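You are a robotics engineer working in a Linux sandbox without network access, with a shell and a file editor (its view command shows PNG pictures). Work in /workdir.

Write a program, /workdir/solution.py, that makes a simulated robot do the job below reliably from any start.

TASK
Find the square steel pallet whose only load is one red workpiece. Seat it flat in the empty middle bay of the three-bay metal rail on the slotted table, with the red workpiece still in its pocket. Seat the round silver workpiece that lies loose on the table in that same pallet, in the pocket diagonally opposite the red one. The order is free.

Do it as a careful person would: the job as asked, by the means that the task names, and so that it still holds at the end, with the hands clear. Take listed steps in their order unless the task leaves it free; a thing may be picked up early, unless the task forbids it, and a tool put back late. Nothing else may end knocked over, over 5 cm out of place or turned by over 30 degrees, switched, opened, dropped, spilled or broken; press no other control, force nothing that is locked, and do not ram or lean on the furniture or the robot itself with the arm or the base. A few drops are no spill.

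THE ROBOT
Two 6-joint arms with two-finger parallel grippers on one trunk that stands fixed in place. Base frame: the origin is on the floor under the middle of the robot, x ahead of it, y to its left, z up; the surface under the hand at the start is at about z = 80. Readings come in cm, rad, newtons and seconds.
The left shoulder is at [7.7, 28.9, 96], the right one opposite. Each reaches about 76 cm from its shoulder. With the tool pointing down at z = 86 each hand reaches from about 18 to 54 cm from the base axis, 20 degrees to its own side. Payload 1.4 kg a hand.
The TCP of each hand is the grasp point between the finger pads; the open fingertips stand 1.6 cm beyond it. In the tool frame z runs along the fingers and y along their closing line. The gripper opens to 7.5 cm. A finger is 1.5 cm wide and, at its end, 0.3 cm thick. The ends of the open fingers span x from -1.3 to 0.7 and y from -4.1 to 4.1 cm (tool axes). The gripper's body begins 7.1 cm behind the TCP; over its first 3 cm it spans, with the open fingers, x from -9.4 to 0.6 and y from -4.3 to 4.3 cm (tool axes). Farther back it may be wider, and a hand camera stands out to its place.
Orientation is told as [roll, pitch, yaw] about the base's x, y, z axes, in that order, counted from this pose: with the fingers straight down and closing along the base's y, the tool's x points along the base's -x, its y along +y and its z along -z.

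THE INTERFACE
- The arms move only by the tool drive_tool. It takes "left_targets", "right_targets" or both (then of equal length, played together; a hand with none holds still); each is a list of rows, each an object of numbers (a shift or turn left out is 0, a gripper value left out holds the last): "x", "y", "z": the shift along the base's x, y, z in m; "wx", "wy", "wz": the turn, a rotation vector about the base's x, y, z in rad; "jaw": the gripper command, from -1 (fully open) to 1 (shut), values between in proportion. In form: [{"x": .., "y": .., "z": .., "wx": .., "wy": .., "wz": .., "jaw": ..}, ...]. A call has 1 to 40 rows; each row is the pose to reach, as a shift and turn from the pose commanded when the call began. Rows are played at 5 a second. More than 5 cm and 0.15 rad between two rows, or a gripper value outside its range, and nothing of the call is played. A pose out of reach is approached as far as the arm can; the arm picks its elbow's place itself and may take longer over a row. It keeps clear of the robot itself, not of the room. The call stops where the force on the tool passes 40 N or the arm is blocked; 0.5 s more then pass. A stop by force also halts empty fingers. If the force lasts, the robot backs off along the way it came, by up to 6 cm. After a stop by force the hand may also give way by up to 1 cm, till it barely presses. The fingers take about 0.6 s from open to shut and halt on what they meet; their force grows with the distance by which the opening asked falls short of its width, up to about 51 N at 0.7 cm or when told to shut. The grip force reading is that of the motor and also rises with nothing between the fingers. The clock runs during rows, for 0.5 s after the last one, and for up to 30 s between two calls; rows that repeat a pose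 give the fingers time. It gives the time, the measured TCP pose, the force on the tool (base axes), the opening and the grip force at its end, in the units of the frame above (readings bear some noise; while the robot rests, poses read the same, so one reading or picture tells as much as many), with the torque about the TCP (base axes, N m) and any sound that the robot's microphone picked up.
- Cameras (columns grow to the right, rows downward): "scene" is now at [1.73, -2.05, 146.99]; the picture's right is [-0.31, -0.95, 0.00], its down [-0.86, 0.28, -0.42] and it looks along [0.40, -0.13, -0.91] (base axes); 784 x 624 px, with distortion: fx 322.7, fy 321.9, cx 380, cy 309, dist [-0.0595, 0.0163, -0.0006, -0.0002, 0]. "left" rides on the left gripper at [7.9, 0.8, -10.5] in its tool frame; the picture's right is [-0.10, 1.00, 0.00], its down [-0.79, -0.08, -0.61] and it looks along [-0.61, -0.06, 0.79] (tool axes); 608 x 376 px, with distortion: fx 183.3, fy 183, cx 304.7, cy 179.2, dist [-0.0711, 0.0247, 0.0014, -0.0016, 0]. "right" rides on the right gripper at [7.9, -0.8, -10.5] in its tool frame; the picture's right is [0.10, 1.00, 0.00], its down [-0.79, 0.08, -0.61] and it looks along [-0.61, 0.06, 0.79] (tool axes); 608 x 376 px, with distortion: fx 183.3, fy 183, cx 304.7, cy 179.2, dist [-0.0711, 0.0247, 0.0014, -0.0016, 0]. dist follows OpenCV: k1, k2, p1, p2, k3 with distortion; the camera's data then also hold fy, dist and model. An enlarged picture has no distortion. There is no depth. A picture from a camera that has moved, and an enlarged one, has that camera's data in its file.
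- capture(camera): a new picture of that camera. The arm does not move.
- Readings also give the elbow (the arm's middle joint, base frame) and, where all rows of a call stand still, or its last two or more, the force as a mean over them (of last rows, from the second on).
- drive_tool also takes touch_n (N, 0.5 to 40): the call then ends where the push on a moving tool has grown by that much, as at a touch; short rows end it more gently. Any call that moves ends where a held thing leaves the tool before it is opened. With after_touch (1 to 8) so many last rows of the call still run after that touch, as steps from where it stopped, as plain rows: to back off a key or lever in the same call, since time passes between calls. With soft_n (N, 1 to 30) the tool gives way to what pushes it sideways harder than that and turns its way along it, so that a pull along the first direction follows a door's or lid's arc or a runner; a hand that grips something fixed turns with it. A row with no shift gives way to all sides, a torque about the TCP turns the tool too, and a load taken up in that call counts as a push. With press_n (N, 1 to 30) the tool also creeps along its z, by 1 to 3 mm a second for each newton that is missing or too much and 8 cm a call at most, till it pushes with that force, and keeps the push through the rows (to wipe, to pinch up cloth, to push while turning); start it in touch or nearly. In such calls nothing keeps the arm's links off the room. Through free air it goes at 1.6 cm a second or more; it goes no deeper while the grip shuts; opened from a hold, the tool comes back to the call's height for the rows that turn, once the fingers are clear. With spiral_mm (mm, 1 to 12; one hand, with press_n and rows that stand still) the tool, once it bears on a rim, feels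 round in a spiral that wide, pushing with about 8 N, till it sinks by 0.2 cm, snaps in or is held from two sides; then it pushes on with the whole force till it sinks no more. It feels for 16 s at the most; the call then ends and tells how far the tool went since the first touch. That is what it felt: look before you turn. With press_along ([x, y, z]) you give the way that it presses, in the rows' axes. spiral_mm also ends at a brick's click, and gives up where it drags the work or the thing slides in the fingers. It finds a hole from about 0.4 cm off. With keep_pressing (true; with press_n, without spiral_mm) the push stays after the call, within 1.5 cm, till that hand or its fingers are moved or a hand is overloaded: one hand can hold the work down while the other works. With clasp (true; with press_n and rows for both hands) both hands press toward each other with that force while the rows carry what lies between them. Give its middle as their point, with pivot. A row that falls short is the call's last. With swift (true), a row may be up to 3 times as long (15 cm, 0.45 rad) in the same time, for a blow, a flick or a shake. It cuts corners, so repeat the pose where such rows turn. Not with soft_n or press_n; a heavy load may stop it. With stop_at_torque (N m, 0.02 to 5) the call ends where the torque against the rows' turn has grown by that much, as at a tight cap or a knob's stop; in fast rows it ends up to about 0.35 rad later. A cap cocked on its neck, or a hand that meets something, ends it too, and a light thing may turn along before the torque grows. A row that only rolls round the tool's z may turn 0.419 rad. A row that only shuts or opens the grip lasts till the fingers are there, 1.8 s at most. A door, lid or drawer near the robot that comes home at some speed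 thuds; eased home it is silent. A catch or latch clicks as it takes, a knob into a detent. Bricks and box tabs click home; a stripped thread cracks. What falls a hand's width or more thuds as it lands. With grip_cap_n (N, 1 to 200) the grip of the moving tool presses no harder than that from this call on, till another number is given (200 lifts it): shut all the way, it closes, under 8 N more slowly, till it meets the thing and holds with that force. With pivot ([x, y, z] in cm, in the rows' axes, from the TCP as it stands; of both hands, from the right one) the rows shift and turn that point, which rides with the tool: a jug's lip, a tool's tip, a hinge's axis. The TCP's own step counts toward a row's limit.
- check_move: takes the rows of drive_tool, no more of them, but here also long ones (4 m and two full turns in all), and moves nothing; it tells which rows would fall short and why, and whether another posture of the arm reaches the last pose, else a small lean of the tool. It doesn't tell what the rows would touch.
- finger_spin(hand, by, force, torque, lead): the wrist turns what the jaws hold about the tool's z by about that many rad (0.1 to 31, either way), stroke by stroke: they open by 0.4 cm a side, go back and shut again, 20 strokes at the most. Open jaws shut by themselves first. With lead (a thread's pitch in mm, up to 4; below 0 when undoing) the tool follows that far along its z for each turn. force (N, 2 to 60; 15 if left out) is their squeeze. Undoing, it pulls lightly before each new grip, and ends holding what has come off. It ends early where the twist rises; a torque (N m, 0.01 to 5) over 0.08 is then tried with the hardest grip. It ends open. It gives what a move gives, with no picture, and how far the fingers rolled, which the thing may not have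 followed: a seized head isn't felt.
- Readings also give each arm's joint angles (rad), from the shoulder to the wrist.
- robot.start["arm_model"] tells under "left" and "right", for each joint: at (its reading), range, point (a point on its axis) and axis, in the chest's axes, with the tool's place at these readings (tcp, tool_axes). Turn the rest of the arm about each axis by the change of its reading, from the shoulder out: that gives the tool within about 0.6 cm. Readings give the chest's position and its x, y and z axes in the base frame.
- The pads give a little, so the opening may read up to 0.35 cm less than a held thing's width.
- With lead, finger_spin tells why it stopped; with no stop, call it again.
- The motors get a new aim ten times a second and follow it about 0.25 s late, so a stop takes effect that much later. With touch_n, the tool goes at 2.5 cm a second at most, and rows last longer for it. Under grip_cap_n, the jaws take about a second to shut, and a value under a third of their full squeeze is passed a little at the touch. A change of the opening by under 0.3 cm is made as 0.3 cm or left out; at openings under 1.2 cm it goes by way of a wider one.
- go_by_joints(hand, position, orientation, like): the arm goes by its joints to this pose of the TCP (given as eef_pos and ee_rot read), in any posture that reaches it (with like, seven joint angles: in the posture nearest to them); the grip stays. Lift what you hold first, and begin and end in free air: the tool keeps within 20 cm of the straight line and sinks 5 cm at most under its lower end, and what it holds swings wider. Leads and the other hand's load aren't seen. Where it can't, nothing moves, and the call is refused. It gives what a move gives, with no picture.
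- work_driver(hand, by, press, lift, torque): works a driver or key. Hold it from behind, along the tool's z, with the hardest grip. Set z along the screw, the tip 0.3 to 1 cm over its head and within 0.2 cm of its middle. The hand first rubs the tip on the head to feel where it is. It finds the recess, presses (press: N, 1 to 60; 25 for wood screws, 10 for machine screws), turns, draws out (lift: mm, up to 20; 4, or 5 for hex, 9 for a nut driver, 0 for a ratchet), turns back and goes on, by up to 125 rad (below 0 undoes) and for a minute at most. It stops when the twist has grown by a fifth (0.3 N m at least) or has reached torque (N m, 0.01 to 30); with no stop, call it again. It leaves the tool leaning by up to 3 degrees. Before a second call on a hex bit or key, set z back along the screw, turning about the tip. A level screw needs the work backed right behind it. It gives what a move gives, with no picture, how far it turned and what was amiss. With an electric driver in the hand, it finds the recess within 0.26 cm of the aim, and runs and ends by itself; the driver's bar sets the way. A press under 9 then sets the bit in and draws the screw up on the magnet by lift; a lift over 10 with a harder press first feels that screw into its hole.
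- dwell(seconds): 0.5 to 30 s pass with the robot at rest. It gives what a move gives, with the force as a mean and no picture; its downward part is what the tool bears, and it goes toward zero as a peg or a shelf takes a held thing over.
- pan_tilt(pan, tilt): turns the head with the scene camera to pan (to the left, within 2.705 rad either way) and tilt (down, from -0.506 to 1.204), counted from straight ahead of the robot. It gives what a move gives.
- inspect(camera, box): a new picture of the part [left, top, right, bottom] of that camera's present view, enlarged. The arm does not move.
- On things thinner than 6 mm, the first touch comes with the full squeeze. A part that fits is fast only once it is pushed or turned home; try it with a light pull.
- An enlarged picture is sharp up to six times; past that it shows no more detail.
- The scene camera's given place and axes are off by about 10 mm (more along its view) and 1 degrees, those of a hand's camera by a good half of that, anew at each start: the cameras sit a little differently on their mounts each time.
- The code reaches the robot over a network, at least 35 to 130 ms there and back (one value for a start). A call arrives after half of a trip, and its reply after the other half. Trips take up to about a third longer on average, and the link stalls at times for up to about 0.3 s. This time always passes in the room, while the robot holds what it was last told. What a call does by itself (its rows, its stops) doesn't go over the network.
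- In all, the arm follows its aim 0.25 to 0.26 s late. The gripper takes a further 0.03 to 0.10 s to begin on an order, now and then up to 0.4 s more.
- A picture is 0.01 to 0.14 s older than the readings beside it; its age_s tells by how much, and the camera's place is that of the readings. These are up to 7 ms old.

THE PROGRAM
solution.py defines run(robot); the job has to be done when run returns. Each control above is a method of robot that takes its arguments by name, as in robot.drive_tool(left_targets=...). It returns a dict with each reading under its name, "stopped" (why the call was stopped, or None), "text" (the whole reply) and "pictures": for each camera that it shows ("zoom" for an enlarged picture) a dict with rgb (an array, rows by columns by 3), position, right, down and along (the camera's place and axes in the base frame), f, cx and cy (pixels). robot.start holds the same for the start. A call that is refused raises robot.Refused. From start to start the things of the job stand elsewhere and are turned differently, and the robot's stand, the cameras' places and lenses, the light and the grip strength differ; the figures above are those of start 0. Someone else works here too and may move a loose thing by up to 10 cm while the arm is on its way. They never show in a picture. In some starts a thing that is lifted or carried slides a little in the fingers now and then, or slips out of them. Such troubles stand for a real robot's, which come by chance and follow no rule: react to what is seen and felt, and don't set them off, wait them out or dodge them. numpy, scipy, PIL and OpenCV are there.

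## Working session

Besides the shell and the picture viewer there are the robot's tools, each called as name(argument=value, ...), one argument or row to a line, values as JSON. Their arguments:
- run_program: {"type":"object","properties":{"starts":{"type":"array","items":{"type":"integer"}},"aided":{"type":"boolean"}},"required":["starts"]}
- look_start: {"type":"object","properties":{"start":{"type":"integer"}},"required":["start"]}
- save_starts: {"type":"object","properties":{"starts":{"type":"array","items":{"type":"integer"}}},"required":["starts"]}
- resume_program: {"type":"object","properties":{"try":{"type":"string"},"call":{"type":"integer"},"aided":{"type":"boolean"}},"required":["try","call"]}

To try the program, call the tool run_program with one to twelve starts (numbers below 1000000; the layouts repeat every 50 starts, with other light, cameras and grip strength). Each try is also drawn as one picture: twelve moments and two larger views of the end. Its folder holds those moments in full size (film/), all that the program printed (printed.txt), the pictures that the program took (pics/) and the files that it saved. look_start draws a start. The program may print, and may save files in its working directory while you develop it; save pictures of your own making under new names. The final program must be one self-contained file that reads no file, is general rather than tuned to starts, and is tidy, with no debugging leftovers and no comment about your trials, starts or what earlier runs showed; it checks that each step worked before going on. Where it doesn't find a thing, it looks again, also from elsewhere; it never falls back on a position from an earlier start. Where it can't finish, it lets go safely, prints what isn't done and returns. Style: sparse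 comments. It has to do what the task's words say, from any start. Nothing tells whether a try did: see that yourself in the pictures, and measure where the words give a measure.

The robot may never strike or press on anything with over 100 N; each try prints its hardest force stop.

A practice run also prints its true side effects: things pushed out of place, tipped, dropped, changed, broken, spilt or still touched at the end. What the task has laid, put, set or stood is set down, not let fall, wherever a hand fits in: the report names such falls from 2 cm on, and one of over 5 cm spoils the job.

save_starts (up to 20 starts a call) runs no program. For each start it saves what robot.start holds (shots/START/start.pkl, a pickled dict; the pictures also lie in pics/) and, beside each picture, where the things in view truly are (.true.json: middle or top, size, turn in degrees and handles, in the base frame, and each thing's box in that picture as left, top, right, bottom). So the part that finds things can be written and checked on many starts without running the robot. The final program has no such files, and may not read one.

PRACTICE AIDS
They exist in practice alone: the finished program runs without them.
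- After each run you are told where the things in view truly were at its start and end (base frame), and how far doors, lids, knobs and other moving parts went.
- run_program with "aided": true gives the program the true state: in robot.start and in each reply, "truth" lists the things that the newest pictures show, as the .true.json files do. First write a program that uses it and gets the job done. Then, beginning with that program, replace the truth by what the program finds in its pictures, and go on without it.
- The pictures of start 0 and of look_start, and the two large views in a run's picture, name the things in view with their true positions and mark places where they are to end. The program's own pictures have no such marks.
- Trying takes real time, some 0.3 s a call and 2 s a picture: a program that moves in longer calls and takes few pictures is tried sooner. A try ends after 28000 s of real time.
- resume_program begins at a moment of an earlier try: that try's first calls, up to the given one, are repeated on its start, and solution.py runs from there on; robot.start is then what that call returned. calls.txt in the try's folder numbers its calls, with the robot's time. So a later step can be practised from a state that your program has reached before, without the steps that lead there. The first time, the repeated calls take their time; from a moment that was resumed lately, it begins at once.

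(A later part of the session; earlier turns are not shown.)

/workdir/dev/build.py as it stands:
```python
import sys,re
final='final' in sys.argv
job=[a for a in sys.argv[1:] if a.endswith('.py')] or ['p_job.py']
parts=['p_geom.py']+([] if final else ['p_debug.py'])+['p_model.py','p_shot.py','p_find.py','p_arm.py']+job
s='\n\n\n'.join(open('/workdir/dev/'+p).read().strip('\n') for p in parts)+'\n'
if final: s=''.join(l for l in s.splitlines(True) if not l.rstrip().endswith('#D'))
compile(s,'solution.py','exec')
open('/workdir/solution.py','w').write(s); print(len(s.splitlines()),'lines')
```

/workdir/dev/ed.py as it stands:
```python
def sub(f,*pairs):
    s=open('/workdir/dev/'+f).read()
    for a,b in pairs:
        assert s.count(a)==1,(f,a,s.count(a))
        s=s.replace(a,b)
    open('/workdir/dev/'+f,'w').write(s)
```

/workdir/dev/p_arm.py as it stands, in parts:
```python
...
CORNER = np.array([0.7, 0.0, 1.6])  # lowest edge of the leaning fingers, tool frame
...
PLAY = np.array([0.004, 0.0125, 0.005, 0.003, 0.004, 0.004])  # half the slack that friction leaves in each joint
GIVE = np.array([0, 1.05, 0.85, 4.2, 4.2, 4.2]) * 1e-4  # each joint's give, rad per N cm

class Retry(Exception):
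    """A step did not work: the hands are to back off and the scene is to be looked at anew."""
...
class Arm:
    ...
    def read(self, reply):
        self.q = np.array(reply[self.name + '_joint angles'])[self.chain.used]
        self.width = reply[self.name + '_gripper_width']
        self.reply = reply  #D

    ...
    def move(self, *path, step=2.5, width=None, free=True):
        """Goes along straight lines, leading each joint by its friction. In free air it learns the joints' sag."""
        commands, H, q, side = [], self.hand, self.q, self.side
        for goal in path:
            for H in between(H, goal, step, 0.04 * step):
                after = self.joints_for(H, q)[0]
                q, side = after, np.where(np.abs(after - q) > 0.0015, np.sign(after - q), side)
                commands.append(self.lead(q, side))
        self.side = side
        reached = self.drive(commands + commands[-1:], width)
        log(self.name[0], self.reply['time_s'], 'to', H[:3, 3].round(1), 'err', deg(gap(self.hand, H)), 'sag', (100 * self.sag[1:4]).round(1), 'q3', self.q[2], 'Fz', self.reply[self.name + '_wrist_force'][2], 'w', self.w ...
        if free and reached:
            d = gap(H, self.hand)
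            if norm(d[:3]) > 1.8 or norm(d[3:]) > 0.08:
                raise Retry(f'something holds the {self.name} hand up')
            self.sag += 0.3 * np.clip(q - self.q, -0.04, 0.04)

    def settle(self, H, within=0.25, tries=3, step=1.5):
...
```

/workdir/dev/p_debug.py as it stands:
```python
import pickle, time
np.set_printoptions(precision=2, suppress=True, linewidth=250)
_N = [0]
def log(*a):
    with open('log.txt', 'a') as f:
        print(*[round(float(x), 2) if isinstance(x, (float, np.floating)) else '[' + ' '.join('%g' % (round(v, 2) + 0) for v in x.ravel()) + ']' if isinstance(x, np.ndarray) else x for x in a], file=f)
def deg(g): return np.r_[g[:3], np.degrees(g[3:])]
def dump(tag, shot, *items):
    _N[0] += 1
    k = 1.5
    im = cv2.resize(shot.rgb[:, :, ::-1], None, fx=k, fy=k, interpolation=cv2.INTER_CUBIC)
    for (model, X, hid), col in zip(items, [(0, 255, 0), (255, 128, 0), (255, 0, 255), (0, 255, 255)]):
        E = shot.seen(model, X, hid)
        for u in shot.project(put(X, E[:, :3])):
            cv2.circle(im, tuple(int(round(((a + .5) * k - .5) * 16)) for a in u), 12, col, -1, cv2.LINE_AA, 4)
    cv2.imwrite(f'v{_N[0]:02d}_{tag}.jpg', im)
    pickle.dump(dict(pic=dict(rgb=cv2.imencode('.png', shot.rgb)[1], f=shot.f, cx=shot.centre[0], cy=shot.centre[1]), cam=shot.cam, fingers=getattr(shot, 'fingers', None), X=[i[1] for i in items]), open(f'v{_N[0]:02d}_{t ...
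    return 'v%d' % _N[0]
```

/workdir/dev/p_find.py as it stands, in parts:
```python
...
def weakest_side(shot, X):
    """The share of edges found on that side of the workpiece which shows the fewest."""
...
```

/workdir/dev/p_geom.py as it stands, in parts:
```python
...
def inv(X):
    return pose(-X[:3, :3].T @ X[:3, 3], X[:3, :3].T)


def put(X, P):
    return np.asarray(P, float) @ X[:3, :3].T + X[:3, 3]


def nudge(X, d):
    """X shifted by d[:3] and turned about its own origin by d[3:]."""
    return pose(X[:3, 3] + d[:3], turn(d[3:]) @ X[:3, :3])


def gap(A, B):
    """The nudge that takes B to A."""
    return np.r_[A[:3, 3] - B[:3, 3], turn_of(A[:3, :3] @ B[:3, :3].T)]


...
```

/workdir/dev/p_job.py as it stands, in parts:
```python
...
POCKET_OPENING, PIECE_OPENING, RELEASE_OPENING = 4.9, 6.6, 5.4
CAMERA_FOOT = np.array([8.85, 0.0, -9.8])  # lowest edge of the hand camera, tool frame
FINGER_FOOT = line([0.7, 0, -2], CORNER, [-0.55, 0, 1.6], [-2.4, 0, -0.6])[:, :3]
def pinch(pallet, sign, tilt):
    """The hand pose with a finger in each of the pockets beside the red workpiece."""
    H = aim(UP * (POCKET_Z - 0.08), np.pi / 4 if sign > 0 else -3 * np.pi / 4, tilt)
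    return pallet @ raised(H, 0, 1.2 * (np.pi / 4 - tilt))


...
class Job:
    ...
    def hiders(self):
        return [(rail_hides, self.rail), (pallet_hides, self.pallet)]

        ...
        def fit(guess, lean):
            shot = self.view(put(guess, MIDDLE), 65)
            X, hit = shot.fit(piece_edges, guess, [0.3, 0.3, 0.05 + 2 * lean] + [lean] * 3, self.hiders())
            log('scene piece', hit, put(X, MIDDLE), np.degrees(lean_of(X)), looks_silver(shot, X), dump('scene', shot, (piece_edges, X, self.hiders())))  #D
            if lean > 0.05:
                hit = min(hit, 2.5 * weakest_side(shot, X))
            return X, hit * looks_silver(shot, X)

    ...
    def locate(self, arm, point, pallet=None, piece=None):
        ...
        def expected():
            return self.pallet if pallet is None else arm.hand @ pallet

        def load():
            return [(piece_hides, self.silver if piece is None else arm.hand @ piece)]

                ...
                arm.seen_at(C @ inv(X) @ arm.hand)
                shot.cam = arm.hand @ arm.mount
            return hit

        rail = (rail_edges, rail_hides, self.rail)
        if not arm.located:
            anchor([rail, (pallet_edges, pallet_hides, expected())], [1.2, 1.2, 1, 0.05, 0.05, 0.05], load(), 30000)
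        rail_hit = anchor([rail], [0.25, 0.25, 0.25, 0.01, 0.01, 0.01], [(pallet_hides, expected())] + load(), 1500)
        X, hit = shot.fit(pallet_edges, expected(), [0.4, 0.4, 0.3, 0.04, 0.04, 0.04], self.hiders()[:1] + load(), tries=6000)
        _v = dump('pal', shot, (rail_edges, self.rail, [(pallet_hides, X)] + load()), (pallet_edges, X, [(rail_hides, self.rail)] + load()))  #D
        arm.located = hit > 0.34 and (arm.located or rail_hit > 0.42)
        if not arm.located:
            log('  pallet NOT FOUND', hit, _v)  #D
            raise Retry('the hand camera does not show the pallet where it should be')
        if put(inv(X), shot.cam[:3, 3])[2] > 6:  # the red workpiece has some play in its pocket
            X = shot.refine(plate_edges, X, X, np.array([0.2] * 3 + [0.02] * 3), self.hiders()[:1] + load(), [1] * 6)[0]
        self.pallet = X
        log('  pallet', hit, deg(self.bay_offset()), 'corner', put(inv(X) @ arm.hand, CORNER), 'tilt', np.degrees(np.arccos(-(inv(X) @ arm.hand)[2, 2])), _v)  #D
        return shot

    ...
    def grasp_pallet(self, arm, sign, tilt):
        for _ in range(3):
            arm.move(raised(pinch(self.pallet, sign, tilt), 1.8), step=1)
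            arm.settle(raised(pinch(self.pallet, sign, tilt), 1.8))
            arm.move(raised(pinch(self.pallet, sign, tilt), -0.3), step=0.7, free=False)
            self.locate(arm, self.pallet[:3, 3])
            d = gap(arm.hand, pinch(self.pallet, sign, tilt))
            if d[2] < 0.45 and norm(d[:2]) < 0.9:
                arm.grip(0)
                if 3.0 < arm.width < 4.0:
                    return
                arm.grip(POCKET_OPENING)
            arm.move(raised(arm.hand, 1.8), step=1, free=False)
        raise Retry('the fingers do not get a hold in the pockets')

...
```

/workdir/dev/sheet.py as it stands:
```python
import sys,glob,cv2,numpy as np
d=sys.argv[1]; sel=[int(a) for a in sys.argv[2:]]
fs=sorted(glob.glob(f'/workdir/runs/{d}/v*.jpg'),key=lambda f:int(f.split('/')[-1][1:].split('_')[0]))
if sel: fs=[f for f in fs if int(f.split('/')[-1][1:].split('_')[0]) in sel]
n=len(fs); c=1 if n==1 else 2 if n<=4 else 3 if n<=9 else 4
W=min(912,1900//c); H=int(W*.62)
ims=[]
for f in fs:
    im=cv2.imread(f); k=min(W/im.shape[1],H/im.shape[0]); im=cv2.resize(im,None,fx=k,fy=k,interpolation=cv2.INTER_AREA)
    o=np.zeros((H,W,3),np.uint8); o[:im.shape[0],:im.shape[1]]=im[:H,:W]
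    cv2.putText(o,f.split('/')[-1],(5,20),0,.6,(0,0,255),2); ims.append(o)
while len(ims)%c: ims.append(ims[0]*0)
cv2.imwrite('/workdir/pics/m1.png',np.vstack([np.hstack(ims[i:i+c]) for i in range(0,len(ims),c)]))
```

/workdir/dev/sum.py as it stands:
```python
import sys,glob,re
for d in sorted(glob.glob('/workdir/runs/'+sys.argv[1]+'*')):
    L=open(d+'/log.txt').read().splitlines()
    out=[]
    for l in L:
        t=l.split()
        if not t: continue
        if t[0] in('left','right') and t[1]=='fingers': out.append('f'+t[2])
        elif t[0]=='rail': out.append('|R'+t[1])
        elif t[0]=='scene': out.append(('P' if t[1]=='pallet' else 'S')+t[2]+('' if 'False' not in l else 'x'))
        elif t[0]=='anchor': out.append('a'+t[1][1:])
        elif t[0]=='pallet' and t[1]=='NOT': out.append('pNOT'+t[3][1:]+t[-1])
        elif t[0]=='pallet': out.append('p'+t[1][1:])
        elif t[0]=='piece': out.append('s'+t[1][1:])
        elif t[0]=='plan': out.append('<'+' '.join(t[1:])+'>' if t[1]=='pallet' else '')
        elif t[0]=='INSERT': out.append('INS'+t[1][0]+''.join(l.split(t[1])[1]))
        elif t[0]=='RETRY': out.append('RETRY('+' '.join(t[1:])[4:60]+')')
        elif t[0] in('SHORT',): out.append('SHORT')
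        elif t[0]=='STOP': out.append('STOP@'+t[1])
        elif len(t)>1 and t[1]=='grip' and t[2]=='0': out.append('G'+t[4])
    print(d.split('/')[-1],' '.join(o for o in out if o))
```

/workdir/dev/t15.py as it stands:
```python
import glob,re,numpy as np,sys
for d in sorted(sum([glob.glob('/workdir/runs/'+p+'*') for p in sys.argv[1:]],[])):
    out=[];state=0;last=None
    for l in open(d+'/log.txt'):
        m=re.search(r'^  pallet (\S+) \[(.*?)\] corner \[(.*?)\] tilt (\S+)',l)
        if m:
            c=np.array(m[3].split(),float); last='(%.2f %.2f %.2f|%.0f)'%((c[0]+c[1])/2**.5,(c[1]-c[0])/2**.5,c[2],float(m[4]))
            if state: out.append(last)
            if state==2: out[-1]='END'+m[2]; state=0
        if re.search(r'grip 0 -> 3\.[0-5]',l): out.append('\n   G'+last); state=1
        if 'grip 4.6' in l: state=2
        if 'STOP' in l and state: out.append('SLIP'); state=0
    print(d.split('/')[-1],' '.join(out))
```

```bash
cd /workdir; python3 - <<'E'
import glob,re,numpy as np
S=[]
for d in glob.glob('runs/01[5689]*')+glob.glob('runs/02[01]*'):
    if d.endswith('021_start26'): continue
    s=np.array([m.split() for m in re.findall(r'sag \[(.*?)\]',open(d+'/log.txt').read())],float); S.append(np.abs(s).max(0)); 
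print(np.sort(np.array(S),0)[-8:])
E
cd dev; cat > /tmp/e.py <<'E'
from ed import sub
sub('p_arm.py',
('''                raise Retry(f'something holds the {self.name} hand up')
            self.sag += 0.3 * np.clip(q - self.q, -0.04, 0.04)
''','''                self.sag = np.zeros(6)
                raise Retry(f'something holds the {self.name} hand up')
            self.sag = np.clip(self.sag + 0.3 * (q - self.q), -MOST_SAG, MOST_SAG)
'''),
('''GIVE = np''','''MOST_SAG = 0.025
GIVE = np'''))
sub('p_job.py',
('''        X, hit = shot.fit(pallet_edges, expected(), [0.4, 0.4, 0.3, 0.04, 0.04, 0.04], self.hiders()[:1] + load(), tries=6000)
''','''        height = put(inv(expected()), shot.cam[:3, 3])[2]
        if height < EDGE_ON and pallet is None and rail_hit > 0.38:
            log('  edge on', height, put(inv(self.pallet) @ arm.hand, CORNER), dump('pal', shot, (rail_edges, self.rail, []), (pallet_edges, self.pallet, self.hiders()[:1])))  #D
            return shot
        spread = [0.005, 0.005, 0.3, 0.04, 0.04, 0.001] if height < EDGE_ON else [0.4, 0.4, 0.3, 0.04, 0.04, 0.04]
        X, hit = shot.fit(pallet_edges, expected(), spread, self.hiders()[:1] + load(), tries=6000)
'''),
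('''        if put(inv(X), shot.cam[:3, 3])[2] > 6:  #''','''        if height > 6:  #'''),
('''CAMERA_FOOT = ''','''EDGE_ON = 3.4  # from lower than this, a camera shows only the pallet's height and lean
CAMERA_FOOT = '''),
('''                if 3.0 < arm.width < 4.0:
                    return
''','''                if 3.0 < arm.width < 4.0:
                    centring = gap(arm.hand, pinch(self.pallet, sign, tilt)) * [1, 1, 0, 0, 0, 1]
                    self.pallet = nudge(self.pallet, centring)
                    return
'''))
E
PYTHONPATH=. python3 /tmp/e.py; python3 build.py; python3 - <<'E'
import pickle,glob
for s in range(50):
    try:
        import json
        T=json.load(open(glob.glob(f'/workdir/shots/{s}/pics/*scene.true.json')[0]))
    except Exception as e: continue
    T=T if isinstance(T,list) else T.get('things',T)
    try: print(s,[(t['name'][:12],t.get('centre') or t.get('top')) for t in T if t['name'] in('steel pallet three','silver workpiece','middle rail bay')])
    except Exception as e: print(s,e,str(T)[:300]); break
E
```

```text
[[0.7 1.4 1.7]
 [0.8 1.4 1.7]
 [0.8 1.4 1.8]
 [0.8 1.6 1.9]
 [0.8 1.6 1.9]
 [1.5 1.8 2.2]
 [2.  2.2 3.5]
 [3.3 5.5 5.1]]
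1208 lines
0 [('steel pallet', [55.0, -9.0, 81.0]), ('middle rail ', [55.0, 3.4, 80.3]), ('silver workp', [28.9, -5.9, 81.2])]
1 [('steel pallet', [55.3, -6.4, 81.0]), ('middle rail ', [55.0, 8.4, 80.3]), ('silver workp', [42.5, 4.6, 81.2])]
2 [('steel pallet', [55.0, -4.0, 81.0]), ('middle rail ', [55.0, 8.4, 80.3]), ('silver workp', [40.6, -4.9, 81.2])]
3 [('steel pallet', [60.0, 1.0, 81.0]), ('middle rail ', [60.0, 13.4, 80.3]), ('silver workp', [42.9, 0.3, 81.2])]
4 [('steel pallet', [65.0, -4.0, 81.0]), ('middle rail ', [65.0, 8.4, 80.3]), ('silver workp', [41.7, -4.5, 81.2])]
5 [('steel pallet', [55.0, -4.0, 81.0]), ('middle rail ', [55.0, 8.4, 80.3]), ('silver workp', [41.9, -9.4, 81.2])]
6 [('steel pallet', [55.0, -9.0, 81.0]), ('middle rail ', [55.0, 3.4, 80.3]), ('silver workp', [38.5, 9.9, 81.2])]
7 [('steel pallet', [60.0, -4.0, 81.0]), ('middle rail ', [60.0, 8.4, 80.3]), ('silver workp', [31.0, 13.1, 81.2])]
8 [('steel pallet', [55.0, 1.0, 81.0]), ('middle rail ', [55.0, 13.4, 80.3]), ('silver workp', [34.2, -0.5, 81.2])]
9 [('steel pallet', [55.0, -9.0, 81.0]), ('middle rail ', [55.0, 3.4, 80.3]), ('silver workp', [26.5, 5.4, 81.2])]
10 [('steel pallet', [55.0, -9.0, 81.0]), ('middle rail ', [55.0, 3.4, 80.3]), ('silver workp', [38.7, -6.0, 81.2])]
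11 [('steel pallet', [55.0, -4.0, 81.0]), ('middle rail ', [55.0, 8.4, 80.3]), ('silver workp', [35.1, 14.5, 81.2])]
12 [('steel pallet', [55.0, -4.0, 81.0]), ('middle rail ', [55.0, 8.4, 80.3]), ('silver workp', [35.1, 5.1, 81.2])]
13 [('steel pallet', [55.0, -9.0, 81.0]), ('middle rail ', [55.0, 3.4, 80.3]), ('silver workp', [33.9, 6.9, 81.2])]
14 [('steel pallet', [55.0, 1.0, 81.0]), ('middle rail ', [55.0, 13.4, 80.3]), ('silver workp', [41.9, -1.5, 81.2])]
15 [('steel pallet', [55.0, 1.0, 81.0]), ('middle rail ', [55.0, 13.4, 80.3]), ('silver workp', [34.7, 1.6, 81.2])]
16 [('steel pallet', [55.0, -8.5, 81.0]), ('middle rail ', [55.0, 3.4, 80.3]), ('silver workp', [30.9, -3.1, 81.2])]
17 [('steel pallet', [60.0, -4.0, 81.0]), ('middle rail ', [60.0, 8.4, 80.3]), ('silver workp', [39.0, 14.6, 81.2])]
18 [('steel pallet', [60.0, 1.0, 81.0]), ('middle rail ', [60.0, 13.4, 80.3]), ('silver workp', [36.4, 15.8, 81.2])]
19 [('steel pallet', [65.0, -4.0, 81.0]), ('middle rail ', [65.0, 8.4, 80.3]), ('silver workp', [37.7, 6.7, 81.2])]
20 [('steel pallet', [55.2, 1.5, 81.0]), ('middle rail ', [55.0, 13.4, 80.3]), ('silver workp', [42.4, 8.9, 81.2])]
21 [('steel pallet', [55.0, -4.0, 81.0]), ('middle rail ', [55.0, 8.4, 80.3]), ('silver workp', [37.4, 15.8, 81.2])]
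22 [('steel pallet', [60.0, -4.0, 81.0]), ('middle rail ', [60.0, 8.4, 80.3]), ('silver workp', [47.5, -3.3, 81.2])]
23 [('steel pallet', [55.0, -9.0, 81.0]), ('middle rail ', [55.0, 3.4, 80.3]), ('silver workp', [37.6, 4.5, 81.2])]
24 [('steel pallet', [55.0, -9.0, 81.0]), ('middle rail ', [55.0, 3.4, 80.3]), ('silver workp', [42.7, -0.9, 81.2])]
25 [('steel pallet', [55.0, 1.0, 81.0]), ('middle rail ', [55.0, 13.4, 80.3]), ('silver workp', [27.1, 13.3, 81.2])]
26 [('steel pallet', [65.0, -4.0, 81.0]), ('middle rail ', [65.0, 8.4, 80.3]), ('silver workp', [37.1, -0.3, 81.2])]
27 [('steel pallet', [55.0, -4.0, 81.0]), ('middle rail ', [55.0, 8.4, 80.3]), ('silver workp', [31.2, 4.6, 81.2])]
28 [('steel pallet', [55.0, -4.0, 81.0]), ('middle rail ', [55.0, 8.4, 80.3]), ('silver workp', [35.4, -5.3, 81.2])]
29 [('steel pallet', [60.0, -4.0, 81.0]), ('middle rail ', [60.0, 8.4, 80.3]), ('silver workp', [48.4, 11.8, 81.2])]
30 [('steel pallet', [54.9, -5.7, 81.0]), ('middle rail ', [55.0, 8.4, 80.3]), ('silver workp', [34.4, -8.6, 81.2])]
31 [('steel pallet', [55.0, -4.0, 81.0]), ('middle rail ', [55.0, 8.4, 80.3]), ('silver workp', [41.6, 5.0, 81.2])]
32 [('steel pallet', [55.0, 1.0, 81.0]), ('middle rail ', [55.0, 13.4, 80.3]), ('silver workp', [35.6, 6.4, 81.2])]
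33 [('steel pallet', [55.0, -4.0, 81.0]), ('middle rail ', [55.0, 8.4, 80.3]), ('silver workp', [28.7, -6.2, 81.2])]
34 [('steel pallet', [55.0, -4.0, 81.0]), ('middle rail ', [55.0, 8.4, 80.3]), ('silver workp', [27.6, 8.8, 81.2])]
35 [('steel pallet', [55.0, -4.0, 81.0]), ('middle rail ', [55.0, 8.4, 80.3]), ('silver workp', [42.4, 2.8, 81.2])]
36 [('steel pallet', [55.0, -9.0, 81.0]), ('middle rail ', [55.0, 3.4, 80.3]), ('silver workp', [40.9, 0.9, 81.2])]
37 [('steel pallet', [55.0, 1.0, 81.0]), ('middle rail ', [55.0, 13.4, 80.3]), ('silver workp', [40.2, 12.7, 81.2])]
38 [('steel pallet', [60.0, -9.0, 81.0]), ('middle rail ', [60.0, 3.4, 80.3]), ('silver workp', [32.3, -1.8, 81.2])]
39 [('steel pallet', [55.0, 1.0, 81.0]), ('middle rail ', [55.0, 13.4, 80.3]), ('silver workp', [44.6, 6.6, 81.2])]
```

run_program(
  starts=[26,54,69,76,88],
)

```text
start 26: the simulator could not run this start; take another

start 54: the program ran to its end; ended at 90 s after 67 calls; force stops 0; side effects: none; picture: runs/022_start54/film.png
truly, at the start (base frame, cm): steel pallet three middle [65.0, -4.0, 81.0], turned -90.0 degrees; middle rail bay top [65.0, 8.4, 80.3], turned -90.0 degrees; silver workpiece middle [41.7, -4.5, 81.2], turned 30.0 degrees; front left pocket of pallet three top [62.3, -1.3, 80.6], turned -90.0 degrees; red workpiece middle [67.7, -6.7, 81.8], turned -90.0 degrees; steel pallet two middle [65.0, 20.8, 81.0], turned -90.0 degrees
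truly, at the end (base frame, cm): steel pallet three middle [65.0, 8.4, 81.0], turned -90.0 degrees; middle rail bay top [65.0, 8.4, 80.3], turned -90.0 degrees; silver workpiece middle [62.5, 11.1, 81.8], turned 64.0 degrees; front left pocket of pallet three top [62.3, 11.2, 80.6], turned -90.0 degrees; near arm right jaw middle [55.0, -51.9, 81.8], slid to -0.0 (shut -0.4, open 1.7); near arm wrist middle [58.7, -53.7, 86.6], turned to 2.0 degrees (shut -60.0, open 70.0); near arm left jaw middle [55.0, -55.5, 81.8], slid to -0.0 (shut -0.4, open 1.7); red air valve middle [51.5, -56.9, 75.1], turned to 0.0 degrees (shut 0.0, open 90.0); near arm forearm middle [65.8, -53.7, 95.0], turned to 48.0 degrees (shut -30.0, open 60.0)
truly, parts that move: near arm right jaw slides from -4 (shut) to 17 (open) mm: -0 at the start, -0 to -0 on the way, -0 at the end; near arm wrist turns from -60 (shut) to 70 (open) degrees: 2 at the start, 2 to 2 on the way, 2 at the end; near arm left jaw slides from -4 (shut) to 17 (open) mm: -0 at the start, -0 to -0 on the way, -0 at the end; red air valve turns from 0 (shut) to 90 (open) degrees: 0 at the start, 0 to 0 on the way, 0 at the end; near arm forearm turns from -30 (shut) to 60 (open) degrees: 48 at the start, 48 to 48 on the way, 48 at the end
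Looking again: the hand camera does not show the silver workpiece where it should be
Done: the pallet lies in the middle bay with both workpieces in their pockets.

start 69: the program ran to its end; ended at 81 s after 57 calls; force stops 0; side effects: none; picture: runs/022_start69/film.png
truly, at the start (base frame, cm): steel pallet three middle [65.0, -4.0, 81.0], turned -90.0 degrees; middle rail bay top [65.0, 8.4, 80.3], turned -90.0 degrees; silver workpiece middle [37.7, 6.7, 81.2], turned -91.0 degrees; front left pocket of pallet three top [62.3, -1.3, 80.6], turned -90.0 degrees; near arm right jaw middle [55.0, -51.9, 81.8], slid to -0.0 (shut -0.4, open 1.7); near arm left jaw middle [55.0, -55.5, 81.8], slid to -0.0 (shut -0.4, open 1.7); near arm wrist middle [58.8, -53.7, 86.6], turned to 2.0 degrees (shut -60.0, open 70.0); red air valve middle [51.5, -56.8, 75.1], turned to 0.0 degrees (shut 0.0, open 90.0); near arm forearm middle [65.8, -53.7, 95.0], turned to 48.0 degrees (shut -30.0, open 60.0)
truly, at the end (base frame, cm): steel pallet three middle [64.9, 8.6, 81.0], turned -91.0 degrees; middle rail bay top [65.0, 8.4, 80.3], turned -90.0 degrees; silver workpiece middle [62.4, 11.3, 81.8], turned -74.0 degrees; front left pocket of pallet three top [62.3, 11.3, 80.6], turned -91.0 degrees; near arm right jaw middle [55.0, -51.9, 81.8], slid to -0.0 (shut -0.4, open 1.7); near arm wrist middle [58.8, -53.7, 86.6], turned to 2.0 degrees (shut -60.0, open 70.0); near arm left jaw middle [55.0, -55.5, 81.8], slid to -0.0 (shut -0.4, open 1.7); red air valve middle [51.5, -56.8, 75.1], turned to 0.0 degrees (shut 0.0, open 90.0); near arm forearm middle [65.8, -53.7, 95.0], turned to 48.0 degrees (shut -30.0, open 60.0); steel pallet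 two middle [65.0, 20.8, 81.0], turned -90.0 degrees
truly, parts that move: near arm right jaw slides from -4 (shut) to 17 (open) mm: -0 at the start, -0 to -0 on the way, -0 at the end; near arm left jaw slides from -4 (shut) to 17 (open) mm: -0 at the start, -0 to -0 on the way, -0 at the end; near arm wrist turns from -60 (shut) to 70 (open) degrees: 2 at the start, 2 to 2 on the way, 2 at the end; red air valve turns from 0 (shut) to 90 (open) degrees: 0 at the start, 0 to 0 on the way, 0 at the end; near arm forearm turns from -30 (shut) to 60 (open) degrees: 48 at the start, 48 to 48 on the way, 48 at the end
Done: the pallet lies in the middle bay with both workpieces in their pockets.

start 76: the program ran to its end; ended at 83 s after 59 calls; force stops 0; side effects: none; picture: runs/022_start76/film.png
truly, at the start (base frame, cm): steel pallet three middle [65.0, -4.0, 81.0], turned -90.0 degrees; middle rail bay top [65.0, 8.4, 80.3], turned -90.0 degrees; silver workpiece middle [37.1, -0.3, 81.2], turned 38.0 degrees; front left pocket of pallet three top [62.3, -1.3, 80.6], turned -90.0 degrees; steel pallet two middle [65.0, 20.8, 81.0], turned -90.0 degrees; red workpiece middle [67.7, -6.7, 81.8], turned -90.0 degrees
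truly, at the end (base frame, cm): steel pallet three middle [64.9, 8.7, 81.0], turned -90.0 degrees; middle rail bay top [65.0, 8.4, 80.3], turned -90.0 degrees; silver workpiece middle [62.3, 11.4, 81.8], turned 64.0 degrees; front left pocket of pallet three top [62.2, 11.4, 80.6], turned -90.0 degrees; near arm wrist middle [58.7, -53.7, 86.6], turned to 2.0 degrees (shut -60.0, open 70.0); red air valve middle [51.5, -56.9, 75.1], turned to 0.0 degrees (shut 0.0, open 90.0); steel pallet two middle [65.0, 20.8, 81.0], turned -90.0 degrees; near arm forearm middle [65.8, -53.7, 95.0], turned to 48.0 degrees (shut -30.0, open 60.0)
truly, parts that move: near arm right jaw slides from -4 (shut) to 17 (open) mm: -0 at the start, -0 to -0 on the way, -0 at the end; near arm wrist turns from -60 (shut) to 70 (open) degrees: 2 at the start, 2 to 2 on the way, 2 at the end; near arm left jaw slides from -4 (shut) to 17 (open) mm: -0 at the start, -0 to -0 on the way, -0 at the end; red air valve turns from 0 (shut) to 90 (open) degrees: 0 at the start, 0 to 0 on the way, 0 at the end; near arm forearm turns from -30 (shut) to 60 (open) degrees: 48 at the start, 48 to 48 on the way, 48 at the end
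Done: the pallet lies in the middle bay with both workpieces in their pockets.

start 88: the program ran to its end; ended at 80 s after 58 calls; force stops 0; side effects: none; picture: runs/022_start88/film.png
truly, at the start (base frame, cm): steel pallet three middle [60.0, -9.0, 81.0], turned -90.0 degrees; middle rail bay top [60.0, 3.4, 80.3], turned -90.0 degrees; silver workpiece middle [32.3, -1.8, 81.2], turned -110.0 degrees; front left pocket of pallet three top [57.3, -6.3, 80.6], turned -90.0 degrees; steel pallet two middle [60.0, 15.8, 81.0], turned -90.0 degrees; red workpiece middle [62.7, -11.7, 81.8], turned -90.0 degrees
truly, at the end (base frame, cm): steel pallet three middle [59.9, 3.1, 81.0], turned -92.0 degrees; middle rail bay top [60.0, 3.4, 80.3], turned -90.0 degrees; silver workpiece middle [57.2, 5.9, 81.8], turned -94.0 degrees; front left pocket of pallet three top [57.2, 5.9, 80.6], turned -92.0 degrees; near arm right jaw middle [50.0, -56.9, 81.8], slid to -0.0 (shut -0.4, open 1.7); near arm wrist middle [53.7, -58.7, 86.6], turned to 2.0 degrees (shut -60.0, open 70.0); near arm left jaw middle [50.0, -60.5, 81.8], slid to -0.0 (shut -0.4, open 1.7); steel pallet two middle [60.0, 15.8, 81.0], turned -90.0 degrees; near arm forearm middle [60.8, -58.7, 95.0], turned to 48.0 degrees (shut -30.0, open 60.0); red air valve middle [46.5, -61.9, 75.1], turned to 0.0 degrees (shut 0.0, open 90.0)
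truly, parts that move: near arm right jaw slides from -4 (shut) to 17 (open) mm: -0 at the start, -0 to -0 on the way, -0 at the end; near arm wrist turns from -60 (shut) to 70 (open) degrees: 2 at the start, 2 to 2 on the way, 2 at the end; near arm left jaw slides from -4 (shut) to 17 (open) mm: -0 at the start, -0 to -0 on the way, -0 at the end; near arm forearm turns from -30 (shut) to 60 (open) degrees: 48 at the start, 48 to 48 on the way, 48 at the end; red air valve turns from 0 (shut) to 90 (open) degrees: 0 at the start, 0 to 0 on the way, 0 at the end
Done: the pallet lies in the middle bay with both workpieces in their pockets.
```

```bash
cd /workdir; ls runs/022_start26 runs/021_start18 runs/021_start27 2>&1 | head -30; python3 dev/sum.py 022_start[5-8] | cut -c1-700; python3 dev/t15.py 022_start[5-8]; grep -h "edge on" runs/022*/log.txt; df -h /workdir | tail -1; free -g | head -2; du -sh runs
```

```text
ls: cannot access 'runs/022_start26': No such file or directory
ls: cannot access 'runs/021_start18': No such file or directory
ls: cannot access 'runs/021_start27': No such file or directory
022_start54 f0.78 f0.79 |R0.68 P0.6 S0.58 <pallet left 1 48.0 0.45> a.56 a.52 p.62 <pallet left 1 50.0 0.45> a.54 p.6 a.49 G3.24 a.48 p.59 a.46 p.59 a.42 p.59 a.5 p.61 s.6 s.1 RETRY(hand camera does not show the silver workpiece where it ) P0.59 S0.29 S0.53 s.54 s.55 s.61 G3.87 a.54 p.52 s.66 INST [-0.03 -0.15 0.1] a.56 p.5 s.54 P0.52x S0.54
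022_start69 f0.78 f0.72 |R0.64 P0.61 S0.59 <pallet left 1 50.0 0.65> a.62 a.61 p.64 <pallet left 1 50.0 0.65> a.55 p.67 a.52 G3.23 a.57 p.65 a.52 p.62 a.43 p.64 a.54 p.65 s.65 s.66 s.66 G3.89 a.57 p.57 s.73 INST [0.06 0.09 0.03] a.59 p.53 s.57 P0.51x S0.65
022_start76 f0.78 f0.81 |R0.66 P0.61 S0.54 <pallet left 1 50.0 0.65> a.53 a.54 p.55 <pallet left 1 52.0 0.45> a.51 p.52 a.51 G3.27 a.5 p.56 a.48 p.53 a.4 p.54 a.53 p.54 s.55 s.59 s.57 G3.87 a.51 p.51 s.66 INST [-0.05 0.08 0.05] a.52 p.49 s.49 P0.53x S0.59
022_start88 f0.78 f0.8 |R0.62 P0.6 S0.49 <pallet left 1 46.0 0.65> a.58 a.58 p.59 <pallet left 1 48.0 0.65> a.55 p.59 a.52 p.5 G3.25 a.5 p.56 a.4 p.53 a.5 p.59 s.6 s.72 s.63 G3.89 a.55 p.56 s.59 INST [0.14 -0.2 0.2] a.57 p.49 s.44 P0.51x S0.61
022_start54 
   G(-0.89 0.07 4.23|50) (0.13 0.00 0.46|51) (0.12 -0.01 0.47|51) (0.12 -0.01 0.48|51) END0.05 0 -0.07 -0.04 -0.06 -0.31
022_start69 
   G(-1.04 0.05 4.29|50) (0.13 -0.01 0.49|51) (0.13 -0.01 0.46|51) (0.13 -0.01 0.47|51) END-0.05 -0.01 -0.1 -0.09 -0.08 -0.24
022_start76 
   G(-0.98 -0.06 4.10|52) (0.17 0.00 0.55|53) (0.17 0.00 0.52|53) (0.17 0.00 0.53|53) END-0.01 0.16 -0.05 0.01 -0.07 0.3
022_start88 
   G(0.23 -0.08 0.35|48) (0.03 -0.04 0.50|49) (0.00 -0.01 0.51|49) END-0.05 -0.08 -0.06 0.01 -0.06 0.05
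  edge on 2.61 [0.04 0.2 0.27] v5
  edge on 2.25 [0.14 0.12 0.28] v5
  edge on 2.12 [0.39 0.24 0.26] v5
/dev/vda        252G  4.3G   77G   6% /
               total        used        free      shared  buff/cache   available
Mem:               3           0           3           0           0           3
2.7G	runs
```

```bash
cd /workdir; python3 dev/sheet.py 022_start88 2 7; cp pics/m1.png pics/m2.png; python3 dev/sheet.py 022_start76 2 8; python3 -c "
import cv2,numpy as np
cv2.imwrite('/workdir/pics/m1.png',np.vstack([cv2.imread('/workdir/pics/m2.png'),cv2.imread('/workdir/pics/m1.png')]))"; grep -h "^scene piece" runs/01[5-9]*/log.txt runs/02*/log.txt | awk '$7<3 && $8=="True"' | awk '{print $3}' | sort | uniq -c | awk '{printf "%s:%s ",$2,$1}'
```

```text
0.03:1 0.04:2 0.05:2 0.06:5 0.07:7 0.08:3 0.09:3 0.1:7 0.11:20 0.12:20 0.13:18 0.14:7 0.15:14 0.16:16 0.17:19 0.18:4 0.2:3 0.21:12 0.22:14 0.23:11 0.24:22 0.25:8 0.26:8 0.27:4 0.28:5 0.29:5 0.3:5 0.31:2 0.32:4 0.33:7 0.34:6 0.35:4 0.37:1 0.39:1 0.4:1 0.45:1 0.46:1 0.47:2 0.49:1 0.5:5 0.51:5 0.52:7 0.53:1 0.54:2 0.55:2 0.56:2 0.57:1 0.58:5 0.59:10 0.6:6 0.61:3 0.62:1 0.63:1 0.64:6 0.65:4 0.66:6 0.67:3 0.68:2 0.69:8 0.7:5 0.71:9 0.72:4 0.73:8 0.74:3 0.75:1 0.76:2 0.77:2 0.78:1 0.79:2 
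```

View /workdir/pics/m1.png

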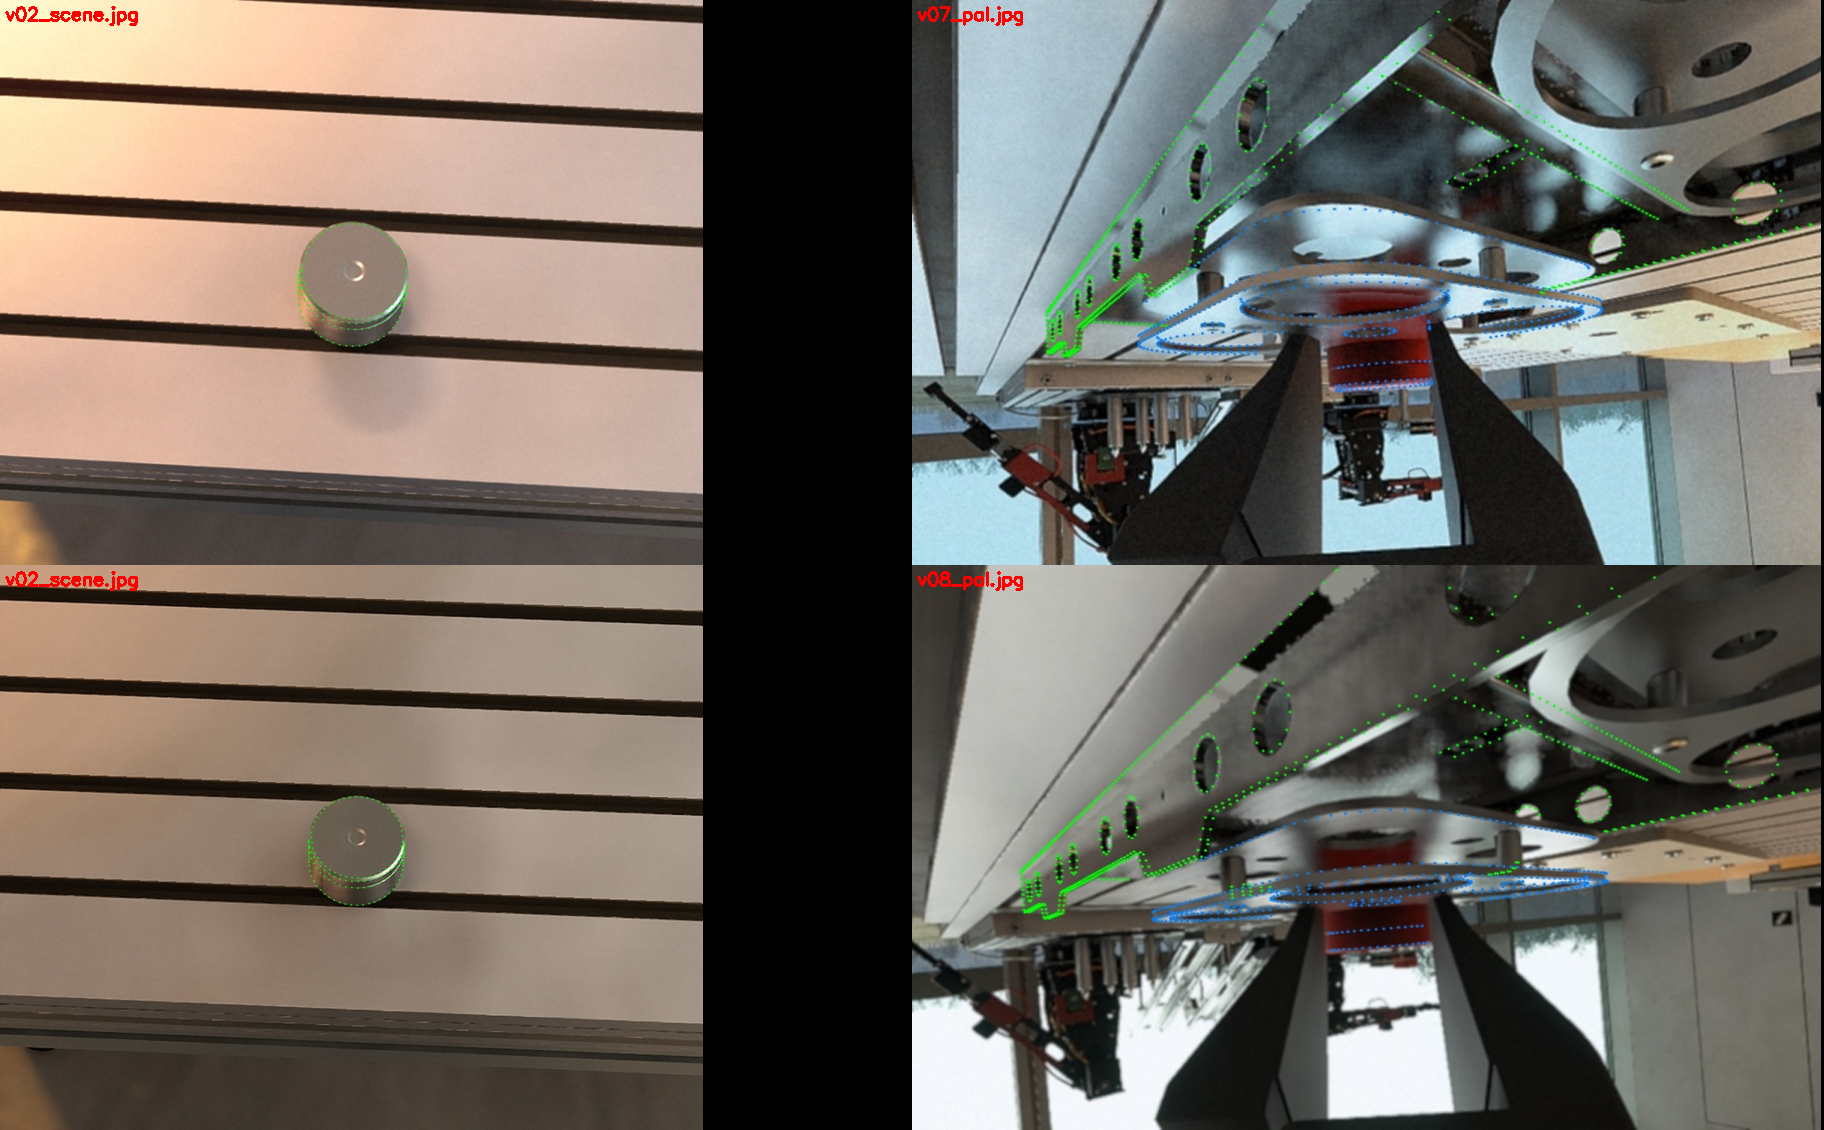

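```bash
cd /workdir/dev; cat > t16.py <<'E'
exec(open('dbg.py').read())
R=[]
for run in sorted(glob.glob('/workdir/runs/01[567]*')+glob.glob('/workdir/runs/02[12]*')):
    for l in open(run+'/log.txt'):
        if l.startswith('scene piece') and float(l.split()[2])>0.27 and 'True' in l:
            v=l.split()[-1]; f=run+'/v%02d_scene.pkl'%int(v[1:])
            s,X=load(f); X=X[0]
            R.append((weakest_side(s,X),run[-11:],l.strip()[12:]))
for r in sorted(R)[::-1]:
    if r[0]<0.36 and r[0]>0.08: print('%.2f'%r[0],*r[1:])
print(len(R), sum(r[0]<=.08 for r in R), [r for r in R if r[0]<=.08 and float(r[2].split()[0])>.4])
E
python3 t16.py
```

```text
0.36 /016_start8 0.5 [51.78 15.27 80.64] 0.05 True v33
0.36 016_start16 0.5 [57.9 6.85 80.42] 0.04 True v18
0.36 /015_start4 0.51 [61.78 9.28 80.47] 0.05 True v21
0.35 /015_start4 0.52 [61.29 9.16 81.06] 1.01 True v24
0.35 /015_start4 0.52 [61.29 9.16 81.06] 1.01 True v28
0.35 /015_start4 0.52 [61.29 9.16 81.06] 1.01 True v32
0.34 /016_start7 0.47 [55.82 10.53 80.64] 0.05 True v22
0.34 /016_start7 0.46 [55.48 10.54 80.98] 2.26 True v26
0.34 016_start11 0.5 [51.3 12.73 80.6] 0.01 True v17
0.34 /016_start5 0.47 [53.36 12.11 80.87] 2.66 True v25
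0.33 021_start26 0.56 [37.06 0.22 81.31] 0.07 True v2
0.33 /016_start7 0.51 [31.13 3.04 80.04] 0.19 True v13
0.31 021_start23 0.67 [35.66 5.93 81.29] 0.24 True v2
0.30 021_start22 0.6 [56.88 11.35 81.92] 0.91 True v17
0.30 /015_start0 0.51 [28.84 -5.54 80.08] 0.06 True v3
0.28 022_start69 0.59 [37.66 7.72 81.3] 0.09 True v2
0.28 /016_start5 0.45 [53.62 12.07 80.64] 0.06 True v21
0.27 /015_start0 0.5 [28.85 -5.54 80.05] 0.1 True v2
0.23 017_start51 0.35 [51.1 10.88 81.29] 0.18 True v54
0.21 017_start13 0.35 [51.18 1.02 81.14] 5.22 True v35
0.21 017_start51 0.3 [50.91 22.9 81.26] 2.55 True v71
0.21 017_start51 0.29 [50.79 22.83 81.5] 2.06 True v56
0.20 017_start51 0.35 [50.99 10.94 81.4] 1.26 True v134
0.20 017_start13 0.29 [51.37 6.08 81.18] 7.03 True v153
0.20 017_start13 0.3 [51.55 13.15 81.32] 3.26 True v173
0.20 017_start51 0.28 [50.95 23.05 81.23] 2.67 True v159
0.20 017_start13 0.33 [51.17 1.05 81.25] 5.34 True v152
0.20 017_start51 0.31 [50.89 22.96 81.31] 2.61 True v38
0.20 017_start51 0.34 [51.01 10.92 81.39] 0.96 True v96
0.20 017_start51 0.3 [50.94 22.88 81.25] 2.93 True v111
0.19 017_start13 0.34 [51.27 1.06 81.02] 5.11 True v125
0.19 017_start51 0.29 [50.73 17.73 81.31] 1.1 True v31
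0.19 017_start51 0.34 [50.95 10.93 81.34] 1.47 True v152
0.19 017_start51 0.34 [51 11.04 81.25] 1.42 True v40
0.18 017_start13 0.33 [51.22 1.06 81.21] 5.75 True v107
0.18 017_start13 0.33 [51.17 1.1 81.13] 4.82 True v170
0.18 017_start13 0.33 [50.94 1.19 81.26] 0.69 True v44
0.18 017_start13 0.3 [51.55 13.15 81.32] 3.33 True v128
0.18 017_start51 0.28 [51.01 22.95 81.06] 3.48 True v142
0.18 017_start51 0.34 [51.05 11.01 81.21] 0.7 True v158
0.18 017_start13 0.28 [51.59 18.23 81.28] 3.08 True v101
0.18 017_start13 0.31 [51.45 6.37 80.87] 5.02 True v45
0.18 /016_start5 0.34 [52.62 18.52 81.25] 13.93 True v28
0.18 017_start13 0.31 [51.64 18.21 81.17] 6.18 True v164
0.17 017_start13 0.29 [51.35 6.26 80.95] 4.94 True v99
0.17 /016_start5 0.37 [52.06 6.56 81.09] 3.22 True v26
0.17 017_start51 0.32 [51.07 17.85 81.12] 5.64 True v95
0.17 017_start51 0.34 [51.04 11.04 81.21] 1.26 True v78
0.17 017_start51 0.29 [50.93 23.01 81.16] 3.18 True v103
0.17 017_start13 0.31 [51.48 6.2 81.32] 10.11 True v108
0.17 017_start51 0.29 [50.85 17.81 81.22] 3.35 True v144
0.17 017_start13 0.36 [50.96 0.44 80.67] 12.06 True v63
0.17 017_start51 0.31 [51.04 22.88 81.13] 6.99 True v79
0.17 017_start13 0.3 [51.38 13.19 81.36] 2.99 True v119
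0.17 017_start13 0.33 [50.98 1.17 81.21] 0.5 True v134
0.17 017_start13 0.33 [51.13 0.99 80.94] 1.03 True v116
0.17 017_start13 0.31 [51.37 6.4 80.96] 4.35 True v90
0.17 017_start51 0.29 [50.82 17.81 81.24] 3.22 True v104
0.16 017_start13 0.3 [51.31 13.11 81.62] 3.18 True v137
0.16 017_start13 0.31 [51.45 6.29 80.96] 4.83 True v64
0.16 017_start13 0.3 [51.33 6.12 81.21] 14.25 True v54
0.16 017_start13 0.28 [51.56 18.43 81.3] 2.46 True v38
0.16 017_start13 0.28 [51.61 18.43 81.18] 2.93 True v74
0.16 017_start13 0.29 [51.43 6.37 80.87] 3.47 True v171
0.16 017_start51 0.33 [50.95 11.06 81.31] 1.81 True v118
0.16 017_start13 0.28 [51.57 18.26 81.28] 2.68 True v146
0.15 017_start13 0.33 [51.02 0.97 81.14] 1.82 True v98
0.15 017_start51 0.32 [51.07 10.94 81.23] 1.04 True v70
0.15 017_start51 0.31 [50.99 10.85 81.29] 1.47 True v128
0.15 017_start13 0.35 [50.97 0.96 81.18] 2.94 True v53
0.14 017_start13 0.33 [51.14 0.99 80.93] 1.36 True v161
0.14 017_start13 0.29 [51.37 6.37 80.94] 2.98 True v82
0.14 017_start13 0.32 [50.48 12.62 80.94] 7.84 True v56
0.14 017_start51 0.32 [51 10.79 81.3] 0.56 True v48
0.14 017_start13 0.28 [51.25 6.41 81.08] 3.17 True v135
0.14 017_start13 0.33 [50.83 1.18 81.38] 0.77 True v89
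0.14 017_start51 0.3 [51.01 22.87 81.16] 7.05 True v120
0.14 017_start13 0.34 [50.91 0.76 81.16] 3.06 True v143
0.14 017_start13 0.31 [51.37 6.34 80.95] 3.85 True v127
0.14 017_start51 0.3 [51 10.8 81.28] 0.46 True v88
0.13 017_start51 0.29 [50.79 17.84 81.22] 0.85 True v39
0.13 017_start13 0.32 [51.09 1.02 81.1] 1.88 True v80
0.13 017_start51 0.37 [51.29 17.74 81.53] 19.25 True v55
0.13 017_start13 0.29 [50.45 12.71 81.13] 7.17 True v110
0.13 017_start13 0.29 [51.27 6.34 81.04] 3.0 True v145
0.13 017_start13 0.32 [50.93 0.96 81.12] 1.29 True v71
0.12 017_start13 0.33 [51.9 13.09 81.56] 20.11 True v92
0.12 017_start13 0.29 [51.2 6.52 80.85] 8.24 True v37
0.12 022_start88 0.49 [31.24 -2.38 81.28] 0.18 True v2
0.11 017_start13 0.32 [50.73 12.8 80.71] 6.48 True v46
0.11 017_start51 0.29 [50.73 17.74 81.15] 4.06 True v62
0.10 022_start54 0.29 [61.43 11.98 81.74] 0.15 True v13
0.09 /015_start4 0.35 [59.64 3.81 81.2] 4.44 True v33
0.09 /015_start4 0.34 [59.63 3.8 81.21] 4.25 True v29
0.09 017_start13 0.35 [51.85 13.07 81.56] 18.83 True v83
0.08 /015_start4 0.34 [59.62 3.8 81.23] 4.13 True v25
0.08 017_start51 0.28 [50.95 17.72 81.06] 4.73 True v46
167 8 []
```

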